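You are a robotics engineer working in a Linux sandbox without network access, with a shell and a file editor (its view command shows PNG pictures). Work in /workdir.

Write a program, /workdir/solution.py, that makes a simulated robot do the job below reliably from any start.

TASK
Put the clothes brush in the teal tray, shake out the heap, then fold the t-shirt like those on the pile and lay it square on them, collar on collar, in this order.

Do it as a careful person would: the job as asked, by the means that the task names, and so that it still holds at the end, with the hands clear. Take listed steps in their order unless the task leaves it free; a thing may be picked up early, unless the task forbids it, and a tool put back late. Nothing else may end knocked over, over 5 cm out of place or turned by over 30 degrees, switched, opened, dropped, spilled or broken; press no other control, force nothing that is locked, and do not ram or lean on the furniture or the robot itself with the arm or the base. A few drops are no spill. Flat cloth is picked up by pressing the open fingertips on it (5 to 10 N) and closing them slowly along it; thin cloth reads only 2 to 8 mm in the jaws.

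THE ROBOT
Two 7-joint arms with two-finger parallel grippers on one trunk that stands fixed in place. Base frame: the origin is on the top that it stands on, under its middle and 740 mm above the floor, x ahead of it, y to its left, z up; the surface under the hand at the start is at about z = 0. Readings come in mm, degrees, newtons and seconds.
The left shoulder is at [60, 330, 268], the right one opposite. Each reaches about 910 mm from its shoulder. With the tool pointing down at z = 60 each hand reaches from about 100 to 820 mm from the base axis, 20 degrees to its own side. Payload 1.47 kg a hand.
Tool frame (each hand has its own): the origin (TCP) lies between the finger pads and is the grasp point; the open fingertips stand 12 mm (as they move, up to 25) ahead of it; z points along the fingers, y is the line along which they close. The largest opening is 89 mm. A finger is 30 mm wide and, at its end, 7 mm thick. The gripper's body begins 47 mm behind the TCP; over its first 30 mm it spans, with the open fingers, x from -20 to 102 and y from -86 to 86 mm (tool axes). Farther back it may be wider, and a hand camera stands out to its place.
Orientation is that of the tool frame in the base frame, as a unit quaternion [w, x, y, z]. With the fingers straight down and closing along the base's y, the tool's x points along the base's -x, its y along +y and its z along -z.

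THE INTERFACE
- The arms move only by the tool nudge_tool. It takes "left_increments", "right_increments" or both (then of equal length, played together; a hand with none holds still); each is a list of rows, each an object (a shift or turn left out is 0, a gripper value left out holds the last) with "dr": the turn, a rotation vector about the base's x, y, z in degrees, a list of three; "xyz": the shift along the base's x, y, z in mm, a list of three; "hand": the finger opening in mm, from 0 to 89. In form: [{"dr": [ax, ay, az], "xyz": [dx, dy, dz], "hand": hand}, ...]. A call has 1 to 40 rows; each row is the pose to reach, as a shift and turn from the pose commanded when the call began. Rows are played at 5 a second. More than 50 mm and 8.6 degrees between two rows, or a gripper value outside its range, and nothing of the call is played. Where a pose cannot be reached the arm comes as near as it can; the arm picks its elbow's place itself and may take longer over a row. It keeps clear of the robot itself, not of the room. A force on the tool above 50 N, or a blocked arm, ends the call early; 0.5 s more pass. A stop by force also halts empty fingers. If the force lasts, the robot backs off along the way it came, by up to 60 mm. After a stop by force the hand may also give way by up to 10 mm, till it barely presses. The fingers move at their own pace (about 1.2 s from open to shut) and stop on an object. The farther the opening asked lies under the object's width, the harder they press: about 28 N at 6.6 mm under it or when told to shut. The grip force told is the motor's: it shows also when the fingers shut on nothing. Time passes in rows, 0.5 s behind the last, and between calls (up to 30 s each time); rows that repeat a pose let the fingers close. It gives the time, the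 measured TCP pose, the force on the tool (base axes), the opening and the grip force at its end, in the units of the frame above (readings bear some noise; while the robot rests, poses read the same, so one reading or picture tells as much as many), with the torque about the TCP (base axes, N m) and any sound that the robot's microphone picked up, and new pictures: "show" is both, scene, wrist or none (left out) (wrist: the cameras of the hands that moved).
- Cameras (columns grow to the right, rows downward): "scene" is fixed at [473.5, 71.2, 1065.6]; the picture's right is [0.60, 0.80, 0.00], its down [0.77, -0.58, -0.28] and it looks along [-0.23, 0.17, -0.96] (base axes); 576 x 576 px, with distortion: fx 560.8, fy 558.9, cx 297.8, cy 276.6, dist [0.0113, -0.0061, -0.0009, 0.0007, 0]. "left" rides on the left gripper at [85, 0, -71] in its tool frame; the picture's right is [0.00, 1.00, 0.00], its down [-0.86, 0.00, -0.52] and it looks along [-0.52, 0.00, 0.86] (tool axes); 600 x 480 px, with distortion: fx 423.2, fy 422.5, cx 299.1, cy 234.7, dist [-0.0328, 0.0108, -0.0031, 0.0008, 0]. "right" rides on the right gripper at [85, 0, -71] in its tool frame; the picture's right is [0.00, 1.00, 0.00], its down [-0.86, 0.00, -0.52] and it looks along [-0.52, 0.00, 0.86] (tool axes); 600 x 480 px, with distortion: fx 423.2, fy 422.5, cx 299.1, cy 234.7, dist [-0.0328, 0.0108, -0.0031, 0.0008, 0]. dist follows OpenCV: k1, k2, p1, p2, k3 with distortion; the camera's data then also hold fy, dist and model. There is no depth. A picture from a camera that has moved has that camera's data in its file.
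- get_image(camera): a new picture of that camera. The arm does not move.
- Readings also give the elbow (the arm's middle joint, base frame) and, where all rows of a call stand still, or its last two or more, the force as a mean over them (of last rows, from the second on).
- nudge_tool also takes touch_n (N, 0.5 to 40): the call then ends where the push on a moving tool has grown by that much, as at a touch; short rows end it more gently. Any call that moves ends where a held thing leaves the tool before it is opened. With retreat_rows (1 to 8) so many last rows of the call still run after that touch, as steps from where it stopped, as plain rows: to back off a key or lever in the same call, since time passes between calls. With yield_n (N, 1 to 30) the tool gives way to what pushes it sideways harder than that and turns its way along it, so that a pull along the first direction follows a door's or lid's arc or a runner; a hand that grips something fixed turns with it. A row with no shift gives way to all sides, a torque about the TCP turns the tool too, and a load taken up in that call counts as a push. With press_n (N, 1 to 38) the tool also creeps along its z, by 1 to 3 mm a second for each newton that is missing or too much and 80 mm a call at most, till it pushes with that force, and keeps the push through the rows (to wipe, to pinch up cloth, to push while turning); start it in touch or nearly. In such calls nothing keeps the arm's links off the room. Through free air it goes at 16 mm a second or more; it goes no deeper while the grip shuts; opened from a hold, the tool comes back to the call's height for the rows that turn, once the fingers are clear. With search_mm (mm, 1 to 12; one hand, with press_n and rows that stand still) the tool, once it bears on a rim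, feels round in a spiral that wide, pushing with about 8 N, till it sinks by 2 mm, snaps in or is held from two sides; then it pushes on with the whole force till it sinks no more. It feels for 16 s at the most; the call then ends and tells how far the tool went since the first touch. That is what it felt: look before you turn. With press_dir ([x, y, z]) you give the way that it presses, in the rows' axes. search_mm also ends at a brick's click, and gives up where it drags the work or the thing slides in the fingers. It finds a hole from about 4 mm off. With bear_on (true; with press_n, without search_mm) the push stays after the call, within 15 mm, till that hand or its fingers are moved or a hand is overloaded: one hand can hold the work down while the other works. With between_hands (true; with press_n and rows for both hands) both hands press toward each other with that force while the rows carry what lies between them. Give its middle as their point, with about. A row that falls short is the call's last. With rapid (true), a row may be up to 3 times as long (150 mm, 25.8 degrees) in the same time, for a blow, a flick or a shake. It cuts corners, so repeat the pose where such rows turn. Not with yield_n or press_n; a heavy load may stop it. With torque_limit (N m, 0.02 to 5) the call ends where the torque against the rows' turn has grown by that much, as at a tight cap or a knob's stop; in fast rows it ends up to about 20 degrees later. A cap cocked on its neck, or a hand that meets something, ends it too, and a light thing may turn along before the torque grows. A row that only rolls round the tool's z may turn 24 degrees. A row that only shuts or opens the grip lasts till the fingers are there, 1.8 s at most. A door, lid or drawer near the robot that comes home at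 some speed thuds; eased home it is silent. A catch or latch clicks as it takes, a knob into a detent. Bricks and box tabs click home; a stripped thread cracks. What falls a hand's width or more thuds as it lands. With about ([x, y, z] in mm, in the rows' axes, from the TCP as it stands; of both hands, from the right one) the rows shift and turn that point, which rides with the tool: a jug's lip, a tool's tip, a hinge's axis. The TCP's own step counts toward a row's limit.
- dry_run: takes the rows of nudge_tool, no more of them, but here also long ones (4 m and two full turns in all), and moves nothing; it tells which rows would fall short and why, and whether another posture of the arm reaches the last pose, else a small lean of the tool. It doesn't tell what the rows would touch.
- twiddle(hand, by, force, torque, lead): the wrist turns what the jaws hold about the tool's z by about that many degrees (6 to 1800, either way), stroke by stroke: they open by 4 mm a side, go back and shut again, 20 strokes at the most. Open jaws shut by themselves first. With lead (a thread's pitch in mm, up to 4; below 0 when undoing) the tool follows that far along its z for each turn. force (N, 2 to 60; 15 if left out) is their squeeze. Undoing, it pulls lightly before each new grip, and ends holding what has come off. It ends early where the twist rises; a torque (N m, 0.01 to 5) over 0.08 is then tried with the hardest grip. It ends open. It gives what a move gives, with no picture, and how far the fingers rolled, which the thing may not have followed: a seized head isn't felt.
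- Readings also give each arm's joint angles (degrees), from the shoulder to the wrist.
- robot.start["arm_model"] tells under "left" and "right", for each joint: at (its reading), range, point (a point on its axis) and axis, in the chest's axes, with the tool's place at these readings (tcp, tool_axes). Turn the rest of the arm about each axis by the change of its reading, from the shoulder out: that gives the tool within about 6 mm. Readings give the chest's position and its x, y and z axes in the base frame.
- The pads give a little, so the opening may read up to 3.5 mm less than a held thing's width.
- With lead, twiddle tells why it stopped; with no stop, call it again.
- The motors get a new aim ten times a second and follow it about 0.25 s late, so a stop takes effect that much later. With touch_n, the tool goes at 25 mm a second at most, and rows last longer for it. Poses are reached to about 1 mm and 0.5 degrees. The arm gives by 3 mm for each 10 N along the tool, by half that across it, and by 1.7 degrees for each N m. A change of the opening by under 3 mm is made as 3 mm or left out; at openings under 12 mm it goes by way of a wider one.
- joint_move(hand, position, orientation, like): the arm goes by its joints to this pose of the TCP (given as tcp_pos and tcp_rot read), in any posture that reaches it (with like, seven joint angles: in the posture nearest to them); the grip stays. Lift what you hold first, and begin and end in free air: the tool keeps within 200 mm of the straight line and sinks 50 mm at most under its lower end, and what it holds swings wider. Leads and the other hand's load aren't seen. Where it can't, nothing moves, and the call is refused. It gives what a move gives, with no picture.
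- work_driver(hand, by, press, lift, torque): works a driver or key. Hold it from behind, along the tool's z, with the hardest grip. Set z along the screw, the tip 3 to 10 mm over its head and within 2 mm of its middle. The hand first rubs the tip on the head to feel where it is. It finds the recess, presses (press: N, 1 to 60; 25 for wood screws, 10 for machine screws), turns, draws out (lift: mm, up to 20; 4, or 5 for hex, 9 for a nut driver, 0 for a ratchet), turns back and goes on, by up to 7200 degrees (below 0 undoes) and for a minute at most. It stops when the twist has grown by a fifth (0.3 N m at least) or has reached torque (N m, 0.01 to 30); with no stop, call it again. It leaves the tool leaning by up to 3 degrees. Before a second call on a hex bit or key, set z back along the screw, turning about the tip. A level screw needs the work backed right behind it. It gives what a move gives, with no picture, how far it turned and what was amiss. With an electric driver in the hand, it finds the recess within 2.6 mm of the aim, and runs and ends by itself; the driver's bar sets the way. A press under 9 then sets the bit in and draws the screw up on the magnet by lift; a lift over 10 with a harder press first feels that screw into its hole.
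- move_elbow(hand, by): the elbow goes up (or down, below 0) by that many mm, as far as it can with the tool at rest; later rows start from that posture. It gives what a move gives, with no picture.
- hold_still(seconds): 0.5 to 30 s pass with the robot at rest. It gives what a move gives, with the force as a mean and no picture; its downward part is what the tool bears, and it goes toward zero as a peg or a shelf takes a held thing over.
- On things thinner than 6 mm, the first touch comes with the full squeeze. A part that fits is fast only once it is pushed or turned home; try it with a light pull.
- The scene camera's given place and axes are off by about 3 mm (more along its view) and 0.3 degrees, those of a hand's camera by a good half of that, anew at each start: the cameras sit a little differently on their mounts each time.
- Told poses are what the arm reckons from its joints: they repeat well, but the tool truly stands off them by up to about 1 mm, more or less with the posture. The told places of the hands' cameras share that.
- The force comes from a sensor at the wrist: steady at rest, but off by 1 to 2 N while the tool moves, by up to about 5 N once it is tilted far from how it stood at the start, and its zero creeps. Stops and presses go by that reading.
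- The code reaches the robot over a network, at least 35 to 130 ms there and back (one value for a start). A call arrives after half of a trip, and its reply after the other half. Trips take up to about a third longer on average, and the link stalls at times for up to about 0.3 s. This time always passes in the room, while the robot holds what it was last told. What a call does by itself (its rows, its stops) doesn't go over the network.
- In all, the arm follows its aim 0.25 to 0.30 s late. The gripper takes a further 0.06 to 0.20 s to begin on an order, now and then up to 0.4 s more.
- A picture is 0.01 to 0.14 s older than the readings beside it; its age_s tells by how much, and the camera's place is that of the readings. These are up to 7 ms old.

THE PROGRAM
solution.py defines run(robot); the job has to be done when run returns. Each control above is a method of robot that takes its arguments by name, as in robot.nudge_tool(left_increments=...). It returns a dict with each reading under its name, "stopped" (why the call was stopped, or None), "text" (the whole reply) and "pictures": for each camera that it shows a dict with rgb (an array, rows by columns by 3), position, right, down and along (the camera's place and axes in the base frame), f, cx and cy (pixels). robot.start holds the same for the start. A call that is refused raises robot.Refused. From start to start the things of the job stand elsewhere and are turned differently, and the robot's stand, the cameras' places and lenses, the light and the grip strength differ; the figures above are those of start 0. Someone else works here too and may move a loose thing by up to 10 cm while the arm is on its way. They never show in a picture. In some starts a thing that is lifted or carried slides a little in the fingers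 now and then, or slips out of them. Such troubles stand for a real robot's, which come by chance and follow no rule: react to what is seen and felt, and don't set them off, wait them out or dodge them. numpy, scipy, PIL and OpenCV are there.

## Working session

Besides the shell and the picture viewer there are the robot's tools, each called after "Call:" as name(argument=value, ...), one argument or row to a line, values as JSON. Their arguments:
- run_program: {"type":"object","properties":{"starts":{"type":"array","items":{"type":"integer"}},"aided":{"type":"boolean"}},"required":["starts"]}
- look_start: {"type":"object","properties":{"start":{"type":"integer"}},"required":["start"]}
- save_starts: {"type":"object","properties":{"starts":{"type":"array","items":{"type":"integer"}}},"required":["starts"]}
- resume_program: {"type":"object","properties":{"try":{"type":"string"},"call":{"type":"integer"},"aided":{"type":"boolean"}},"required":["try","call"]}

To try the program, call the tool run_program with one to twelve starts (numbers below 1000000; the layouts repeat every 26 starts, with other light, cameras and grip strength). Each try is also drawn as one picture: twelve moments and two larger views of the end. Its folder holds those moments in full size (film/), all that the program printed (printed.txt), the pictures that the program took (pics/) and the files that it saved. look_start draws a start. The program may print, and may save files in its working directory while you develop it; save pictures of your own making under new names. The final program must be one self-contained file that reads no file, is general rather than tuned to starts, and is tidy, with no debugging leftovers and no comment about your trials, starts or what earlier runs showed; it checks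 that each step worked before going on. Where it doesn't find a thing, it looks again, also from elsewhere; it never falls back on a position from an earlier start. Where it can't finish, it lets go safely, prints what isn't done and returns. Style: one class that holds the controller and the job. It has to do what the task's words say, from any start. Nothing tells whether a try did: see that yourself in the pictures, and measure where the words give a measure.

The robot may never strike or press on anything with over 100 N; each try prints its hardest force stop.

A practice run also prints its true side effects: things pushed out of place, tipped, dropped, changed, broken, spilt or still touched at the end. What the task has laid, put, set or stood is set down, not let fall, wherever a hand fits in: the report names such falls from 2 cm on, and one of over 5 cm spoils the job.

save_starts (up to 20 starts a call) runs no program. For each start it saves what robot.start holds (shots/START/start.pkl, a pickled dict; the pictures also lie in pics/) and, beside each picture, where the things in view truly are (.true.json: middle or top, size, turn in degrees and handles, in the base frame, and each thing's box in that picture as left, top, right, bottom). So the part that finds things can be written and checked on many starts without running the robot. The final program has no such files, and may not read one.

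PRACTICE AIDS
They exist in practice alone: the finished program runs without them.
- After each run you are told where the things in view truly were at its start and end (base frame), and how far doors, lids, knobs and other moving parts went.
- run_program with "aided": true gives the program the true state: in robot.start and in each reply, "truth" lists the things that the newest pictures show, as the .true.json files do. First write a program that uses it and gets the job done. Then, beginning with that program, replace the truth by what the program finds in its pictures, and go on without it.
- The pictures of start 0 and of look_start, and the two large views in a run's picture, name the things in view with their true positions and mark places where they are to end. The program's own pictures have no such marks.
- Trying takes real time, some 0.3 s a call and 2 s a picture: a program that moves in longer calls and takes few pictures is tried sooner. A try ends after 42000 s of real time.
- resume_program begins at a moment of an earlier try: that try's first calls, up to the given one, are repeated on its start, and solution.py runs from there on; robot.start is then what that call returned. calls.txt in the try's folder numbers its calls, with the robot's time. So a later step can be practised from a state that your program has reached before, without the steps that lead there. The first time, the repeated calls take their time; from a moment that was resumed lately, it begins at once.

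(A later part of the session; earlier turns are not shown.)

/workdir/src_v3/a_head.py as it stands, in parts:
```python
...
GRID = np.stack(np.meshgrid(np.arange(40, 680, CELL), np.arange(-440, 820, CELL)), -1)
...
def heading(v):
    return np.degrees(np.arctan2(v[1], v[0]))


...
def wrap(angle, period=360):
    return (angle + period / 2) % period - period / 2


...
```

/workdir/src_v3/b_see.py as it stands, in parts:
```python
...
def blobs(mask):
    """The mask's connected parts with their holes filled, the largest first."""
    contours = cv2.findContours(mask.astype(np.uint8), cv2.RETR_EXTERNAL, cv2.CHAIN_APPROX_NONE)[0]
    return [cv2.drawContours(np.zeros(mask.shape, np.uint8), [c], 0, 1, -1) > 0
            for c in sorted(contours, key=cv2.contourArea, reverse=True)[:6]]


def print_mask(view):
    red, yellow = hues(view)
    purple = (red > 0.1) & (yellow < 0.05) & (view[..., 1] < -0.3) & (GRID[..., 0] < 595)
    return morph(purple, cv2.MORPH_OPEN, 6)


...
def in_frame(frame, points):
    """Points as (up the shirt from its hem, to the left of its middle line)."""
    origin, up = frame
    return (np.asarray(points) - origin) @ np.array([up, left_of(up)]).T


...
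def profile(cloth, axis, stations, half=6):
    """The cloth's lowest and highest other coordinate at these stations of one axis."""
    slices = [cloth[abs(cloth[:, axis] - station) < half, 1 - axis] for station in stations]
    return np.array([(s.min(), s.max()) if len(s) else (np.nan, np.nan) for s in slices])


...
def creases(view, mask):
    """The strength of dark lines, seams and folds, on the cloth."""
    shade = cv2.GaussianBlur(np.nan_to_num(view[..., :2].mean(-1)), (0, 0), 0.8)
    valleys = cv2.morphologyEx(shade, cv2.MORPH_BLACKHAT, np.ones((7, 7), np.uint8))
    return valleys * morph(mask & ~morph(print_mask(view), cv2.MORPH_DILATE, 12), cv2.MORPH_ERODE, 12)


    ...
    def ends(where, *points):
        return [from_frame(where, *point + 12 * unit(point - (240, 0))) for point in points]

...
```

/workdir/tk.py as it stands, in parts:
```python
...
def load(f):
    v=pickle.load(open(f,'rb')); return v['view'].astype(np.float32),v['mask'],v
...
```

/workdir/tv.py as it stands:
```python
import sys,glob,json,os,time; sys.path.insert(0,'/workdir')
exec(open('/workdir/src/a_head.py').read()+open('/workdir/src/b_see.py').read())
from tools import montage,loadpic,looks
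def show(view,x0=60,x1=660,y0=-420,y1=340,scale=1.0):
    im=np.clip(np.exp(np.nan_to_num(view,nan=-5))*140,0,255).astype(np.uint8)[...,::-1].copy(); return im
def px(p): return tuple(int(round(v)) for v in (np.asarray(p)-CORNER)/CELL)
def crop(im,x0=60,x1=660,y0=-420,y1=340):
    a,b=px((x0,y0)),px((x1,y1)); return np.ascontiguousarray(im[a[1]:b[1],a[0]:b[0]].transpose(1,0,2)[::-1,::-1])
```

```bash
cd /workdir && cat src/b_see.py
```

```text
# ---------------------------------------------------------------- seeing

def project(picture, points):
    """Columns and rows at which the picture shows these points."""
    rays = points - np.asarray(picture["position"], float)
    depth = np.maximum(rays @ np.asarray(picture["along"]), 1e-3)
    x = np.clip(rays @ np.asarray(picture["right"]) / depth, -2, 2)
    y = np.clip(rays @ np.asarray(picture["down"]) / depth, -2, 2)
    k1, k2, p1, p2, k3 = picture.get("dist", [0] * 5)
    r2 = x * x + y * y
    gain = 1 + r2 * (k1 + r2 * (k2 + r2 * k3))
    u = picture["f"] * (x * gain + 2 * p1 * x * y + p2 * (r2 + 2 * x * x)) + picture["cx"]
    v = picture.get("fy", picture["f"]) * (y * gain + p1 * (r2 + 2 * y * y) + 2 * p2 * x * y)
    return np.where(r2 < 2, u, -1), v + picture["cy"]


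def top_view(pictures, height):
    """Log colours of the plane at this height, relative to the table; NaN where it is unseen."""
    points = np.dstack([GRID, np.full(GRID.shape[:2], height)])
    view = np.full(points.shape, np.nan, np.float32)
    nearest = np.full(GRID.shape[:2], np.inf)
    for picture in pictures:
        rows, columns = picture["rgb"].shape[:2]
        u, v = project(picture, points)
        seen = (u > 1) & (u < columns - 2) & (v > 1) & (v < rows - 2)
        seen &= (v < 0.6 * rows) | (abs(u - columns / 2) < columns / 6)   # above or between fingers
        colours = np.log(4 + cv2.remap(np.asarray(picture["rgb"], np.float32), u.astype(np.float32),
                                       v.astype(np.float32), cv2.INTER_LINEAR))
        red, yellow = hues(colours)
        table = seen & (GRID[..., 0] < 590) & (abs(red + 0.05) < 0.14) & (abs(yellow - 0.08) < 0.18)
        colours -= np.median(colours[table], 0) if table.sum() > 200 else (4.55, 4.6, 4.53)
        distance = np.linalg.norm(GRID - picture["position"][:2], axis=-1)
        better = seen & (distance < nearest)
        view[better], nearest[better] = colours[better], distance[better]
    return view


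def hues(view):
    """How much redder than green, and how much greener than blue, each pixel is."""
    smooth = cv2.GaussianBlur(view, (3, 3), 0)
    return smooth[..., 0] - smooth[..., 1], smooth[..., 1] - smooth[..., 2]


def morph(mask, operation, size):
    kernel = cv2.getStructuringElement(cv2.MORPH_ELLIPSE, (int(size / CELL) | 1,) * 2)
    return cv2.morphologyEx(mask.astype(np.uint8), operation, kernel) > 0


def blobs(mask):
    """The mask's connected parts with their holes filled, the largest first."""
    contours = cv2.findContours(mask.astype(np.uint8), cv2.RETR_EXTERNAL, cv2.CHAIN_APPROX_NONE)[0]
    return [cv2.drawContours(np.zeros(mask.shape, np.uint8), [c], 0, 1, -1) > 0
            for c in sorted(contours, key=cv2.contourArea, reverse=True)[:6]]


def print_mask(view):
    red, yellow = hues(view)
    purple = (red > 0.1) & (yellow < 0.05) & (view[..., 1] < -0.3) & (GRID[..., 0] < 595)
    return morph(purple, cv2.MORPH_OPEN, 6)


def cloth_mask(view):
    red, yellow = hues(view)
    orange = morph((red > 0.3) & (red + yellow > 0.68), cv2.MORPH_OPEN, 6)
    printed = morph(print_mask(view), cv2.MORPH_DILATE, 10) & morph(orange, cv2.MORPH_CLOSE, 90)
    return morph(orange | printed, cv2.MORPH_CLOSE, 6)


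def brush_mask(view):
    red, yellow = hues(view)
    wood = (red > 0.08) & (red < 0.38) & (yellow > 0.16) & (yellow < 0.55)
    return morph(wood & (GRID[..., 0] < 606), cv2.MORPH_OPEN, 14)


def tray_mask(view):
    red, yellow = hues(view)
    return morph((red < -0.35) & (yellow < 0.04), cv2.MORPH_OPEN, 6)


def sample(image, points):
    """The image's values at these places of the plane."""
    cells = (np.asarray(points) - CORNER) / CELL
    return map_coordinates(image.astype(np.float32), [cells[..., 1], cells[..., 0]], order=1)


def rectangle(mask):
    """The smallest rectangle round a mask: middle, long axis, length and width."""
    box = cv2.boxPoints(cv2.minAreaRect(GRID[mask].astype(np.float32))).astype(float)
    short, long = sorted((box[1] - box[0], box[2] - box[1]), key=np.linalg.norm)
    return {"middle": box.mean(0), "axis": unit(long), "length": np.linalg.norm(long) + CELL,
            "width": np.linalg.norm(short) + CELL}


def find_rectangle(mask, lengths, widths):
    """The largest well filled part of the mask with a length and a width in these ranges."""
    for blob in blobs(mask):
        box = rectangle(blob)
        if (lengths[0] < box["length"] < lengths[1] and widths[0] < box["width"] < widths[1]
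                and blob.sum() * CELL ** 2 > 0.7 * box["length"] * box["width"]):
            return box
    return None


def see_brush(pictures, base=0):
    return find_rectangle(brush_mask(top_view(pictures, base + 28)), (92, 135), (24, 54))


def see_tray(pictures):
    return find_rectangle(tray_mask(top_view(pictures, 18)), (148, 180), (64, 92))


def lies_in(brush, tray):
    if not brush:
        return False
    along, across = abs(in_frame((tray["middle"], tray["axis"]), brush["middle"]))
    return along < 28 and across < 22 and abs(brush["axis"] @ tray["axis"]) > 0.94


def print_middle(view, mask):
    """The middle of the picture printed on this cloth; NaN if none shows."""
    parts = blobs(print_mask(view) & mask)
    return GRID[parts[0]].mean(0) if parts and parts[0].sum() > 300 else np.full(2, np.nan)


def see_pile(pictures):
    """The pile's rectangle, with its axis pointing from the collar to the fold, and its print's place."""
    mask = morph(cloth_mask(top_view(pictures, PILE_TOP - 8)) & (GRID[..., 1] > 230), cv2.MORPH_OPEN, 30)
    pile = find_rectangle(mask, (205, 290), (185, 260))
    if pile:
        if abs(pile["axis"][1]) > abs(pile["axis"][0]):
            pile.update(axis=left_of(pile["axis"]), length=pile["width"], width=pile["length"])
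        pile["axis"] = pile["axis"] * np.sign(pile["axis"][0])
        pile.update(frame=(pile["middle"], pile["axis"]), print=print_middle(top_view(pictures, PILE_TOP), mask))
    return pile


def outline(mask):
    """The mask's edge, anticlockwise, as points 3 mm apart."""
    contours = cv2.findContours(mask.astype(np.uint8), cv2.RETR_EXTERNAL, cv2.CHAIN_APPROX_NONE)[0]
    contour = max(contours, key=len)
    points = CORNER + CELL * contour[::1 if cv2.contourArea(contour, True) > 0 else -1, 0]
    points = np.mean([np.roll(points, k, 0) for k in (-1, 0, 1)], 0)
    points = np.vstack([points, points[:1]])
    way = np.r_[0, np.cumsum(np.linalg.norm(np.diff(points, axis=0), axis=1))]
    return np.stack([np.interp(np.arange(0, way[-1], 3), way, points[:, k]) for k in (0, 1)], 1)


def corners(edge, reach=10):
    """Indices of the outline's outward corners, and by how much it turns at each point."""
    before, after = edge - np.roll(edge, reach, 0), np.roll(edge, -reach, 0) - edge
    turn = np.degrees(np.arctan2(before[:, 0] * after[:, 1] - before[:, 1] * after[:, 0],
                                 (before * after).sum(1)))
    peak = np.max([np.roll(turn, k) for k in range(-reach, reach + 1)], 0)
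    return np.flatnonzero((turn > 35) & (turn >= peak)), turn


def grip_point(mask, point, radius=32):
    """A place on the table just inside the cloth at this point of its edge."""
    cloth = GRID[mask & (GRID[..., 0] < 598)]
    nearest = cloth[np.linalg.norm(cloth - point, axis=1).argmin()]
    return cloth[np.linalg.norm(cloth - nearest, axis=1) < radius].mean(0)


def in_frame(frame, points):
    """Points as (up the shirt from its hem, to the left of its middle line)."""
    origin, up = frame
    return (np.asarray(points) - origin) @ np.array([up, left_of(up)]).T


def from_frame(frame, along, across):
    origin, up = frame
    return origin + np.multiply.outer(along, up) + np.multiply.outer(across, left_of(up))


def profile(cloth, axis, stations, half=6):
    """The cloth's lowest and highest other coordinate at these stations of one axis."""
    slices = [cloth[abs(cloth[:, axis] - station) < half, 1 - axis] for station in stations]
    return np.array([(s.min(), s.max()) if len(s) else (np.nan, np.nan) for s in slices])


def outermost(mask, frame, side, low, high):
    """The point of the cloth that lies farthest to one side, between two heights of the shirt."""
    cloth = in_frame(frame, GRID[mask])
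    return from_frame(frame, *cloth[(side * cloth[:, 1] + 1000 * (cloth[:, 0] > low) * (cloth[:, 0] < high)).argmax()])


def table_edge(view):
    """How far ahead the table ends."""
    bare = np.nan_to_num(view[..., 2], nan=-9) > -0.4
    ends = GRID[0, -1 - bare[:, ::-1].argmax(1), 0]
    return np.median(ends[bare.any(1) & (ends > 560) & (ends < 650)])


def creases(view, mask):
    """The strength of dark lines, seams and folds, on the cloth."""
    shade = cv2.GaussianBlur(np.nan_to_num(view[..., :2].mean(-1)), (0, 0), 0.8)
    valleys = cv2.morphologyEx(shade, cv2.MORPH_BLACKHAT, np.ones((7, 7), np.uint8))
    return valleys * morph(mask & ~morph(print_mask(view), cv2.MORPH_DILATE, 12), cv2.MORPH_ERODE, 12)


def match_shirt(view, mask):
    """The frame in which a flat shirt best explains the cloth's outline, seams and print."""
    step = 3
    clues = [mask, ~mask, morph(mask, cv2.MORPH_GRADIENT, 6) & (GRID[..., 0] < table_edge(view)),
             print_mask(view) & mask, np.clip(creases(view, mask) - 0.05, 0, 0.1)]
    clues = [cv2.blur(clue.astype(np.float32), (step, step))[:400:step, ::step] for clue in clues]

    def drawn(frame, lines, blur=0.0):
        image = np.zeros((121, 121), np.float32)
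        lines = [np.round(16 * (from_frame(frame, *line.T) / (step * CELL) + 60)).astype(np.int32) for line in lines]
        if blur:
            return cv2.GaussianBlur(cv2.polylines(image, lines, False, 1, shift=4), (0, 0), blur)
        return cv2.fillPoly(image, lines, 1, shift=4)

    def fit(angle):
        frame = (-270 * direction(angle), direction(angle))
        whole, body = drawn(frame, [SHIRT]), drawn(frame, [np.clip(SHIRT, (0, -172), (500, 172))])
        weights = [whole, -0.1 * whole - 0.2 * body, 18 * drawn(frame, [SHIRT], 1.2),
                   25 * drawn(frame, [PRINT]), 120 * drawn(frame, SEAMS, 1.0)]
        score = sum(cv2.filter2D(clue, -1, weight, borderType=cv2.BORDER_CONSTANT)
                    for clue, weight in zip(clues, weights))
        row, column = np.unravel_index(score.argmax(), score.shape)
        return score.max(), angle, (GRID[row * step, column * step] + frame[0], frame[1])

    rough = sorted(map(fit, range(0, 360, 6)), key=lambda found: -found[0])[:3]
    fine = (fit(found[1] + turn) for found in rough for turn in (-3, -1.5, 0, 1.5, 3))
    return refine(mask, max(fine, key=lambda found: found[0])[2])


def dotted(line):
    """Points about 8 mm apart along a line."""
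    return np.vstack([np.linspace(a, b, int(np.linalg.norm(b - a) / 8) + 2) for a, b in zip(line, line[1:])])


def refine(mask, frame, line=SHIRT, capture=9):
    """The frame, shifted and turned to fit a line of the flat shirt to the outline near it."""
    edge, model = outline(mask), dotted(line)
    for limit in np.maximum(capture - 2 * np.arange(30), 9):
        gaps = np.linalg.norm(from_frame(frame, *model.T)[:, None] - edge, axis=-1)
        near = (gaps.min(1) < limit) & (edge[gaps.argmin(1), 0] < 600)
        if near.sum() < 50:
            break
        ours, seen = model[near], edge[gaps.argmin(1)[near]]
        spread = (ours - ours.mean(0)).T @ (seen - seen.mean(0))
        up = unit([spread[0, 0] + spread[1, 1], spread[0, 1] - spread[1, 0]])
        frame = (from_frame((seen.mean(0), up), *-ours.mean(0)), up)
    return frame


def misfit(mask, frame, lines, sides=(1, -1)):
    """How far the cloth's outline lies, nearly everywhere, from these lines of the flat shirt's."""
    edge = outline(mask)
    dots = [from_frame(frame, *(dotted(line) * (1, side)).T) for line in lines for side in sides]
    dots = [np.minimum(points, (max(edge[:, 0].max(), 600), np.inf)) for points in dots]   # cloth may hang over
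    return max(np.percentile(np.linalg.norm(points[:, None] - edge, axis=-1).min(1), 90) for points in dots)


def clear_edges(mask, frame):
    """The shirt's edges that two hands could hold: how doubtful each is, its name and its ends."""
    def ends(where, *points):
        return [from_frame(where, *point + 12 * unit(point - (240, 0))) for point in points]

    skewed = refine(mask, frame, LOWER_BODY, 45)
    edges = [(2 * misfit(mask, where, [HEM_LINE]) + extra, "hem", ends(where, HEM_CORNER, HEM_CORNER * MIRROR))
             for where, extra in ((frame, -16), (skewed, -4))]
    edges.append((8 + misfit(mask, frame, [SHOULDER_LINE]), "shoulders",
                  ends(frame, SHOULDER_END, SHOULDER_END * MIRROR)))
    for side in (1, -1):
        for doubt, line, end in ((35, CUFF_LINE, CUFF), (45, SHOULDER_LINE, SHOULDER_END)):
            edges.append((doubt + misfit(mask, frame, [SIDE_LINE, line], [side]), "side",
                          ends(frame, HEM_CORNER * (1, side), end * (1, side))))
    return edges


def shows_front(view, mask, frame):
    along, across = np.moveaxis(in_frame(frame, GRID), -1, 0)
    return (print_mask(view) & mask & (abs(along - 320) < 75) & (abs(across) < 50)).sum() > 40


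def roughness(view, mask, frame):
    """How creased the spread shirt's body and hem are; a smooth one stays under 1."""
    along, across = np.moveaxis(in_frame(frame, GRID), -1, 0)
    lines = creases(view, mask)
    body = (abs(across) < 135) & (along > 30) & (along < 430)
    hem = (abs(across) < 172) & (along > 0) & (along < 80)
    return max((lines[body] > 0.15).mean() / 0.012, (lines[hem] > 0.2).mean() / 0.03)
```

```bash
cd /workdir && cat t11.py && ls runs | tail -14 && python3 t11.py 4 1.3 first runs/012_* 
```

```text
"""final views in the pile's frame, with the truth"""
from tv import *
import pickle
def local(view,fr,k=1.0):
    a,b=np.meshgrid(np.arange(160,-160,-1/k),np.arange(150,-150,-1/k),indexing='ij'); P=from_frame(fr,a,b)
    im=np.dstack([sample(np.nan_to_num(view[...,c],nan=-5),P) for c in range(3)]); return np.clip(np.exp(im)*170,0,255).astype(np.uint8)[...,::-1].copy()
ims=[];lab=[]; k=float(sys.argv[2])
for d in sys.argv[4:]:
    fin=[v for v in (pickle.load(open(f,'rb')) for f in sorted(glob.glob(d+'/v*.pkl'))) if v['what']=='final']
    for i,v in enumerate(fin):
        if sys.argv[3]=='first' and i>0 or sys.argv[3]=='later' and i==0 or sys.argv[3]=='last' and i<len(fin)-1: continue
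        fr=v['pile']['frame']; T=[t for t in v['truth'] if 'corners' in t]; Pl=[t for t in v['truth'] if 'yaw' in t]
        if Pl: p=max(Pl,key=lambda t:t['centre'][2]); tf=(np.array(p['centre'][:2]),direction(p['yaw']-90)); off=in_frame(tf,fr[0]).round(),round(heading(fr[1])-p['yaw']+90,1)
        else: tf=fr; off=''
        im=local(v['view'].astype(np.float32),tf,k)
        for s in (1,-1): im[int(k*(160+s*122)),::6]=255; im[::6,int(k*(150+s*107))]=255
        o=in_frame(tf,GRID[v['mask']]); print(d.split('start')[-1],i,'pileoff',*off,'ext',o.min(0).round(),o.max(0).round(),'print',np.round(v['rest'][2]),end=' ')
        for t in T:
            c=in_frame(tf,np.array(t['corners'])[:,:2]); oc=in_frame(tf,np.array(t['own_corners'])[:,:2]); nk=in_frame(tf,t['neck'][:2])
            print('| mid',in_frame(tf,t['centre'][:2]).round(),'top',t['top_z'],'box',c.round().astype(int).tolist(),'hem',oc[:2].round().astype(int).tolist(),'neck',nk.round(),end='')
            for q,col in [(x,(255,255,0)) for x in c]+[(x,(0,255,0)) for x in oc]+[(nk,(0,255,255))]: cv2.circle(im,(int(k*(150-q[1])),int(k*(160-q[0]))),3,col,1)
        print(); ims.append(im); lab.append(d.split('start')[-1]+'.%d'%i)
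montage(ims,int(sys.argv[1]),'tmp/m.png',labels=lab)
010_start0
011_start0
012_start21
012_start22
012_start23
012_start27
012_start28
012_start29
012_start30
012_start31
012_start33
012_start35
012_start37
012_start39
21 0 pileoff [ 4. -1.] -0.4 ext [-106. -115.] [136. 115.] print [-3. -2.] | mid [20.  4.] top 84.0 box [[129, 109], [-86, 117], [-88, -107], [124, -101]] hem [[-89, -67], [-87, 65]] neck [-99.   4.]
22 0 pileoff [ 2. -1.] -1.9 ext [-117. -110.] [125. 117.] print [-22.  -4.] | mid [12.  3.] top 84.0 box [[127, 104], [-102, 108], [-104, -101], [114, -107]] hem [[-102, -68], [-93, 89]] neck [-107.   -1.]
23 0 pileoff [3. 2.] 0.0 ext [-132. -106.] [114. 122.] print [-26.   5.] | mid [-3.  7.] top 89.0 box [[96, 115], [-122, 107], [-115, -106], [107, -101]] hem [[-109, -55], [-111, 96]] neck [-126.   -6.]
27 0 pileoff [ 5. -3.] -1.3 ext [-128. -114.] [116. 117.] print [-43.   6.] | mid [-14.   5.] top 86.0 box [[93, 111], [-129, 115], [-124, -109], [97, -95]] hem [[-117, -59], [-113, 91]] neck [-131.   13.]
28 0 pileoff [ 1. -0.] -1.0 ext [-112. -109.] [122. 115.] print [-13.   3.] | mid [12.  9.] top 82.0 box [[120, 116], [-99, 115], [-95, -108], [114, -96]] hem [[-102, -64], [-94, 78]] neck [-106.   -8.]
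29 0 pileoff [2. 3.] -0.8 ext [-118. -106.] [128. 127.] print [-15.   0.] | mid [17.  5.] top 84.0 box [[126, 107], [-101, 110], [-100, -107], [123, -102]] hem [[-85, -66], [-92, 91]] neck [-108.   -4.]
30 0 pileoff [-3.  3.] -1.1 ext [-135. -119.] [110. 118.] print [-29.  -3.] | mid [-10.  -1.] top 82.0 box [[94, 111], [-122, 114], [-110, -124], [104, -103]] hem [[-124, -79], [-127, 82]] neck [-127.  -25.]
31 0 pileoff [1. 5.] 0.0 ext [-140. -103.] [110. 115.] print [-42.  -8.] | mid [-23.   3.] top 84.0 box [[86, 108], [-135, 102], [-132, -95], [84, -106]] hem [[-133, -58], [-135, 71]] neck [-129.   -7.]
33 0 pileoff [6. 3.] 1.0 ext [-110. -112.] [132. 118.] print [-9.  9.] | mid [15.  5.] top 86.0 box [[120, 108], [-101, 115], [-89, -110], [130, -94]] hem [[-79, -75], [-104, 85]] neck [-101.    4.]
35 0 pileoff [4. 2.] -1.0 ext [-121. -111.] [115. 118.] print [-30.   8.] | mid [-4.  0.] top 86.0 box [[93, 118], [-120, 112], [-105, -112], [102, -107]] hem [[-113, -69], [-128, 82]] neck [-120.   -7.]
37 0 pileoff [ 1. -0.] -1.6 ext [-119. -103.] [121. 119.] print [-28.  -6.] | mid [9. 7.] top 82.0 box [[120, 106], [-96, 112], [-108, -91], [115, -99]] hem [[-102, -53], [-95, 84]] neck [-114.   -4.]
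39 0 pileoff [7. 1.] -1.5 ext [-127. -110.] [117. 112.] print [-29.  -5.] | mid [-7. -1.] top 87.0 box [[97, 105], [-123, 97], [-120, -102], [100, -105]] hem [[-129, -55], [-114, 63]] neck [-124.   -0.]
```

View /workdir/tmp/m.png

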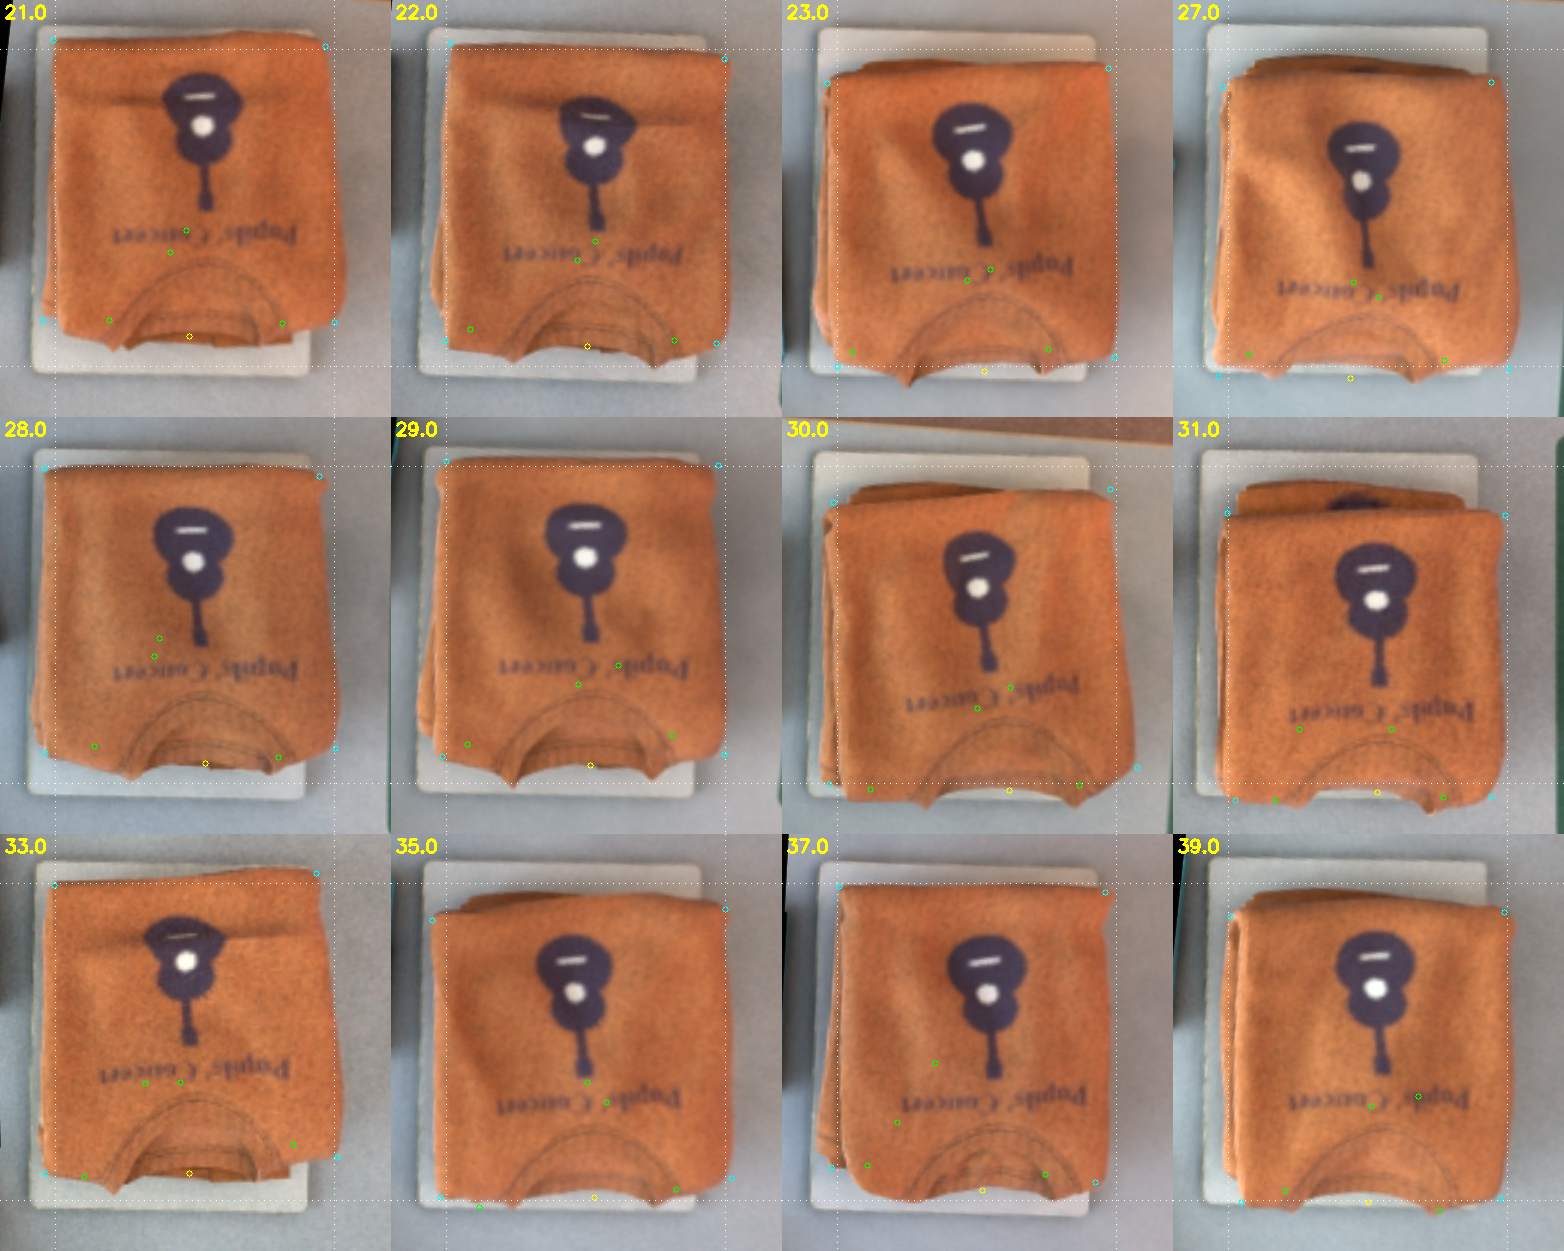

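```bash
cd /workdir && for s in 23 30 35 28; do grep ' final ' runs/012_start$s/truth.txt | head -1 | cut -c1-1500; echo; done; python3 - <<'E'
import json,glob
for f in glob.glob('shots/0/pics/*scene*.true.json')[:1]:
    for t in json.load(open(f)): print(t)
E
ls runs/012_start23 | head -30; cat runs/012_start23/log.txt | tail -22 | cut -c1-220
```

```text
84 final [{'name': 'orange t-shirt', 'centre': [415.0, 457.0, 64.0], 'corners': [[514.0, 565.0, 73.0], [296.0, 557.0, 50.0], [303.0, 344.0, 61.0], [525.0, 349.0, 71.0]], 'top_z': 89.0, 'own_corners': [[309.0, 395.0, 58.0], [307.0, 546.0, 39.0], [362.0, 457.0, 78.0], [371.0, 440.0, 77.0]], 'lies_open': 0.3, 'neck': [292.0, 444.0, 42.0]}, {'name': 'folded orange t-shirt', 'centre': [418.0, 450.0, 40.0], 'size': [215.0, 244.0, 21.0], 'yaw': 90.0, 'tilt': 0, 'foot_top_z': [30.0, 50.0]}]

85 final [{'name': 'orange t-shirt', 'centre': [427.0, 442.0, 62.0], 'corners': [[523.0, 561.0, 75.0], [307.0, 549.0, 47.0], [336.0, 313.0, 62.0], [548.0, 349.0, 58.0]], 'top_z': 82.0, 'own_corners': [[319.0, 357.0, 57.0], [305.0, 517.0, 53.0], [373.0, 439.0, 59.0], [391.0, 415.0, 63.0]], 'lies_open': 0.31, 'neck': [312.0, 410.0, 48.0]}, {'name': 'folded orange t-shirt', 'centre': [437.0, 444.0, 40.0], 'size': [215.0, 244.0, 21.0], 'yaw': 94.0, 'tilt': 0, 'foot_top_z': [30.0, 50.0]}]

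108 final [{'name': 'orange t-shirt', 'centre': [368.0, 447.0, 64.0], 'corners': [[457.0, 571.0, 67.0], [245.0, 550.0, 64.0], [275.0, 328.0, 58.0], [481.0, 347.0, 54.0]], 'top_z': 86.0, 'own_corners': [[264.0, 370.0, 57.0], [239.0, 520.0, 56.0], [327.0, 428.0, 81.0], [341.0, 444.0, 59.0]], 'lies_open': 0.3, 'neck': [253.0, 432.0, 50.0]}, {'name': 'folded orange t-shirt', 'centre': [372.0, 447.0, 40.0], 'size': [215.0, 244.0, 21.0], 'yaw': 94.0, 'tilt': 0, 'foot_top_z': [30.0, 50.0]}]

121 final [{'name': 'orange t-shirt', 'centre': [405.0, 443.0, 63.0], 'corners': [[511.0, 552.0, 62.0], [292.0, 547.0, 70.0], [300.0, 324.0, 57.0], [509.0, 340.0, 64.0]], 'top_z': 82.0, 'own_corners': [[292.0, 368.0, 55.0], [298.0, 510.0, 67.0], [382.0, 461.0, 68.0], [368.0, 465.0, 59.0]], 'lies_open': 0.3, 'neck': [287.0, 424.0, 52.0]}, {'name': 'folded orange t-shirt', 'centre': [393.0, 434.0, 40.0], 'size': [215.0, 244.0, 21.0], 'yaw': 91.0, 'tilt': 0, 'foot_top_z': [30.0, 50.0]}]

time_s
things
calls.txt
f054_l.jpg
f054_r.jpg
f055_l.jpg
f055_r.jpg
f056_l.jpg
f056_r.jpg
f057_l.jpg
f057_r.jpg
f058_l.jpg
f058_r.jpg
f059_l.jpg
f059_r.jpg
f060_l.jpg
f060_r.jpg
f061_l.jpg
f061_r.jpg
f062_l.jpg
f062_r.jpg
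f063_l.jpg
f063_r.jpg
f065_l.jpg
f065_r.jpg
f066_r.jpg
f067_l.jpg
f068_l.jpg
f068_r.jpg
f069_l.jpg
f069_r.jpg
f070_l.jpg
#56 153/4394 landed | l [549,7,10] o3.5 Fz0.4 r [172,75,9] o2.9 Fz1.3
#58 158/4480 side v08 ([154,-7] [1,-0.03]) | l [370,260,490] o88.9 Fz0.0 r [370,-300,489] o88.9 Fz0.0
#59 161/4519 pressed | l [164,-170,2] o40.0 Fz3.7 r [525,-213,3] o40.5 Fz7.2
#60 163/4610 pinched | l [164,-152,3] o3.3 Fz5.3 r [526,-194,5] o4.4 Fz8.1
#61 165/4728 landed | l [166,-88,10] o3.3 Fz2.2 r [528,-59,18] o4.4 Fz0.5
#64 173/4850 swung left [9,-19,3,87,1,112,102] | l [370,260,489] o88.4 Fz0.3 r [370,-300,490] o88.9 Fz-0.2
#64 173/4850 side v09 ([154,-7] [1,-0.03]) | l [370,260,489] o88.4 Fz0.3 r [370,-300,490] o88.9 Fz-0.2
#64 173/4850 sides 5.3 | l [370,260,489] o88.4 Fz0.3 r [370,-300,490] o88.9 Fz-0.2
#67 178/4956 pressed | l [156,74,3] o44.9 Fz7.0 r [151,-89,2] o44.9 Fz7.6
#68 180/5040 pinched | l [178,72,5] o3.3 Fz10.7 r [173,-89,4] o2.4 Fz10.3
#69 184/5212 landed | l [600,64,20] o3.3 Fz0.8 r [595,-101,19] o2.4 Fz0.5
#71 189/5321 packet v10 ([154,-7] [1,-0.03]) | l [370,260,491] o88.9 Fz0.0 r [370,-300,490] o88.9 Fz0.0
#71 189/5321 sides 10.0 | l [370,260,491] o88.9 Fz0.0 r [370,-300,490] o88.9 Fz0.0
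#71 189/5321 plan [248,246] [80,-90] 484.5 | l [370,260,491] o88.9 Fz0.0 r [370,-300,490] o88.9 Fz0.0
#73 194/5378 pressed | l [414,67,4] o46.4 Fz4.4 r [408,-102,4] o46.4 Fz5.9
#74 197/5538 scooped | l [433,65,9] o8.4 Fz5.3 r [426,-102,8] o7.7 Fz4.0
#75 199/5694 lifted | l [622,62,267] o7.7 Fz-0.4 r [618,-109,269] o6.8 Fz-0.7
#77 204/5909 above | l [279,537,286] o7.3 Fz0.2 r [280,367,287] o6.8 Fz-1.2
#79 208/6122 down | l [476,537,86] o7.7 Fz0.1 r [477,367,85] o6.8 Fz-1.1
#84 216/6311 final v11 ([421,452] [1,0]) [19,17] [-26,5] | l [421,545,450] o88.9 Fz0.0 r [370,-100,350] o88.9 Fz0.0
#88 222/6481 pressed | l [497,524,62] o29.9 Fz2.9 r [496,381,72] o29.7 Fz2.1
#91 229/6603 final v12 ([421,452] [1,0]) [13,17] [-0,3] | l [421,545,450] o88.9 Fz0.0 r [370,-99,350] o88.4 Fz0.1
```

```bash
cd /workdir && python3 t11.py 5 1.0 later runs/012_* 
```

```text
22 1 pileoff [ 2. -1.] -1.9 ext [-109. -110.] [135. 117.] print [-1.  2.] | mid [26.  4.] top 86.0 box [[139, 108], [-85, 107], [-82, -107], [132, -102]] hem [[-90, -68], [-85, 89]] neck [-89.   0.]
23 1 pileoff [3. 2.] 0.0 ext [-114. -118.] [132. 122.] print [-0.  3.] | mid [15.  3.] top 87.0 box [[116, 113], [-106, 113], [-84, -119], [131, -101]] hem [[-94, -66], [-108, 94]] neck [-106.  -11.]
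27 1 pileoff [ 5. -3.] -2.3 ext [-111. -116.] [138. 124.] print [-3.  2.] | mid [16.  5.] top 83.0 box [[135, 102], [-94, 120], [-94, -108], [124, -96]] hem [[-89, -60], [-85, 97]] neck [-106.   14.]
28 1 pileoff [ 1. -0.] -1.0 ext [-109. -111.] [127. 115.] print [-3.  0.] | mid [17.  7.] top 81.0 box [[126, 115], [-93, 118], [-84, -113], [120, -102]] hem [[-102, -66], [-92, 79]] neck [-94. -14.]
29 1 pileoff [2. 3.] -0.8 ext [-108. -107.] [138. 129.] print [-1.  0.] | mid [29.  6.] top 83.0 box [[140, 107], [-83, 117], [-90, -104], [131, -103]] hem [[-76, -67], [-80, 95]] neck [-96.  -1.]
30 1 pileoff [-3.  3.] -1.1 ext [-119. -123.] [125. 122.] print [-1.  2.] | mid [12.  1.] top 81.0 box [[117, 115], [-109, 115], [-98, -117], [128, -96]] hem [[-107, -80], [-111, 83]] neck [-103.  -23.]
31 1 pileoff [1. 5.] 0.0 ext [-120. -105.] [120. 119.] print [-2.  2.] | mid [5. 8.] top 92.0 box [[113, 111], [-118, 110], [-101, -93], [116, -98]] hem [[-117, -55], [-121, 76]] neck [-105.   -3.]
33 1 pileoff [6. 3.] 1.0 ext [-105. -118.] [134. 118.] print [1. 1.] | mid [19.  1.] top 87.0 box [[125, 104], [-98, 115], [-82, -117], [129, -100]] hem [[-79, -82], [-103, 85]] neck [-93.  -6.]
35 1 pileoff [4. 2.] -1.0 ext [-106. -118.] [132. 110.] print [4. 2.] | mid [18. -5.] top 85.0 box [[119, 110], [-91, 108], [-79, -122], [131, -107]] hem [[-96, -80], [-109, 82]] neck [-95. -15.]
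37 1 pileoff [ 0. -0.] -1.6 ext [-110. -104.] [135. 120.] print [0. 2.] | mid [28. 11.] top 86.0 box [[135, 108], [-86, 114], [-81, -95], [138, -93]] hem [[-92, -54], [-77, 92]] neck [-90.  -1.]
39 1 pileoff [7. 1.] -1.5 ext [-113. -114.] [128. 115.] print [-1.  0.] | mid [12.  1.] top 87.0 box [[119, 108], [-104, 105], [-120, -89], [119, -103]] hem [[-118, -62], [-97, 62]] neck [-104.    2.]
```

View /workdir/tmp/m.png

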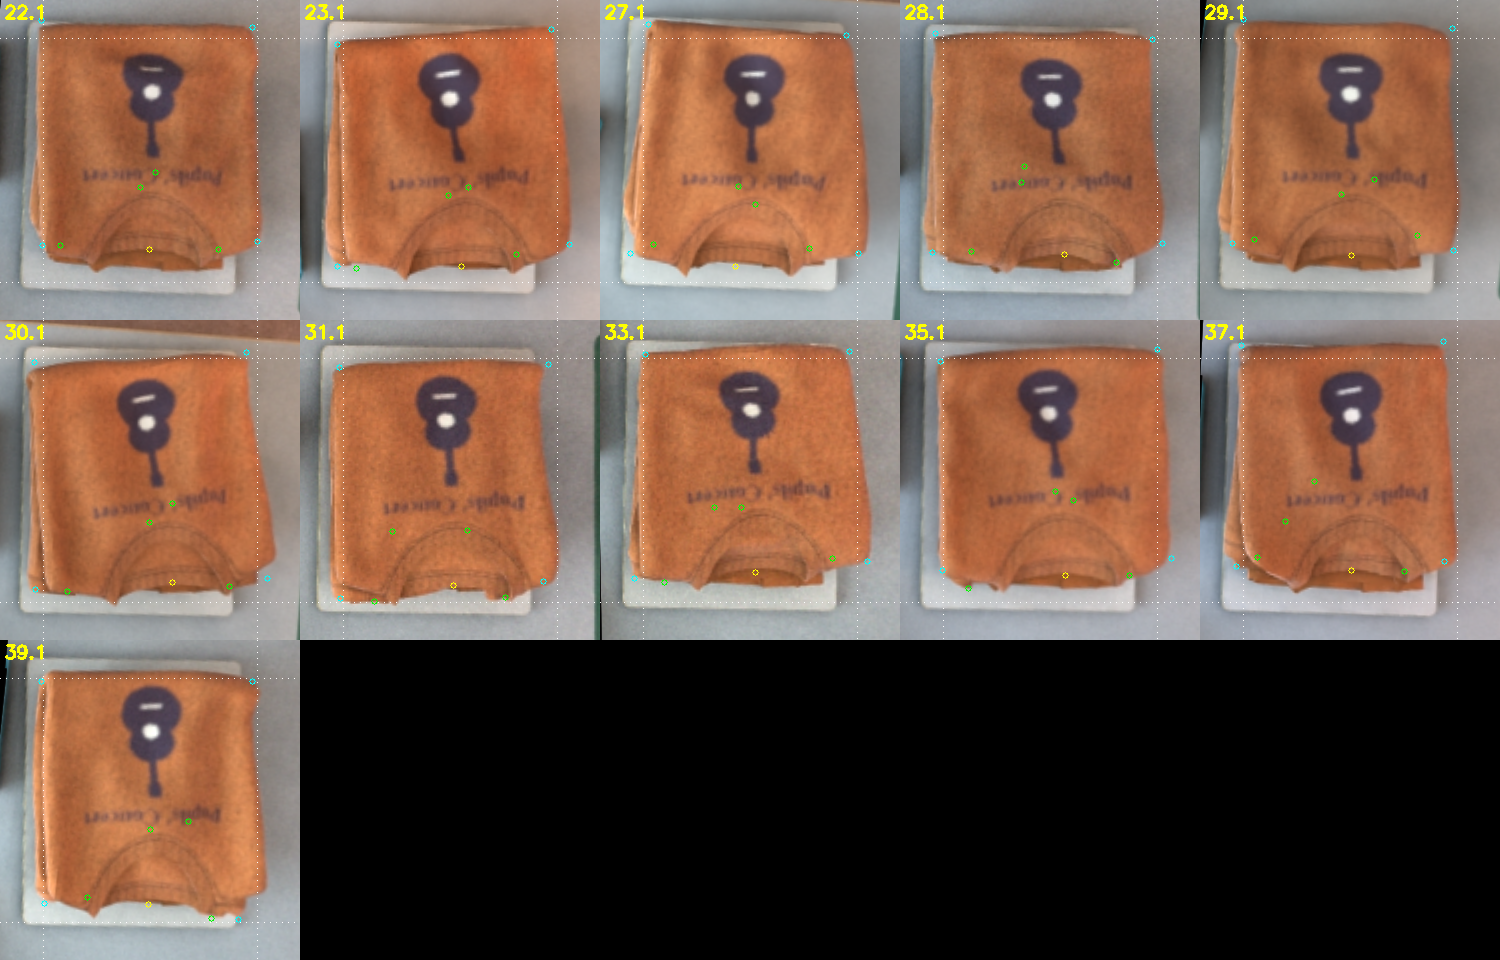

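```bash
cd /workdir && cat > t13.py <<'E'
"""measures of the final views"""
from tv import *
import pickle
def print_frame(view,mask):
    parts=blobs(print_mask(view)&mask)
    if not parts or parts[0].sum()<300: return None
    P=GRID[parts[0]]; ax=np.linalg.eigh(np.cov(P.T))[1][:,1]; ev=np.sqrt(np.linalg.eigvalsh(np.cov(P.T)))
    return P.mean(0),ax*np.sign(ax[0]),len(P),ev
for d in sys.argv[1:]:
    fin=[v for v in (pickle.load(open(f,'rb')) for f in sorted(glob.glob(d+'/v*.pkl'))) if v['what']=='final']
    for i,v in enumerate(fin):
        view=v['view'].astype(np.float32); mask=v['mask']; pile=v['pile']; fr=(pile['middle'],pile['axis'])
        pf=print_frame(view,mask)
        al,ac=np.moveaxis(in_frame(fr,GRID),-1,0); L=creases(view,mask)
        body=(al>-5)&(al<100)&(abs(ac)<85); body2=(al>-95)&(al<100)&(abs(ac)<92)
        cl=in_frame(fr,GRID[mask])
        sides=profile(cl,0,range(-90,101,10)); ends=profile(cl,1,range(-85,86,10))
        print(d.split('/')[-1][-11:],i,'tilt',pf and (round(wrap(heading(pf[1])-heading(fr[1])),1),pf[2],pf[3].round()),
          'crease',[round(100*(L[body]>t).mean(),1) for t in (0.04,0.07,0.1,0.15)],[round(100*(L[body2]>t).mean(),1) for t in (0.15,0.25,0.35)],
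          'R',np.nanmedian(sides[:,0]).round(),np.nanmin(sides[:,0]).round(),'L',np.nanmedian(sides[:,1]).round(),np.nanmax(sides[:,1]).round(),'far',np.nanmedian(ends[:,1]).round(),np.nanmax(ends[:,1]).round(),'near',np.nanmedian(ends[:,0]).round(),np.nanmin(ends[:,0]).round())
E
cat tv.py | head -20; python3 t13.py runs/009_* runs/012_*
```

```text
import sys,glob,json,os,time; sys.path.insert(0,'/workdir')
exec(open('/workdir/src/a_head.py').read()+open('/workdir/src/b_see.py').read())
from tools import montage,loadpic,looks
def show(view,x0=60,x1=660,y0=-420,y1=340,scale=1.0):
    im=np.clip(np.exp(np.nan_to_num(view,nan=-5))*140,0,255).astype(np.uint8)[...,::-1].copy(); return im
def px(p): return tuple(int(round(v)) for v in (np.asarray(p)-CORNER)/CELL)
def crop(im,x0=60,x1=660,y0=-420,y1=340):
    a,b=px((x0,y0)),px((x1,y1)); return np.ascontiguousarray(im[a[1]:b[1],a[0]:b[0]].transpose(1,0,2)[::-1,::-1])Traceback (most recent call last):
  File "/workdir/t13.py", line 12, in <module>
    view=v['view'].astype(np.float32); mask=v['mask']; pile=v['pile']; fr=(pile['middle'],pile['axis'])
                                                            ~^^^^^^^^
KeyError: 'pile'
```

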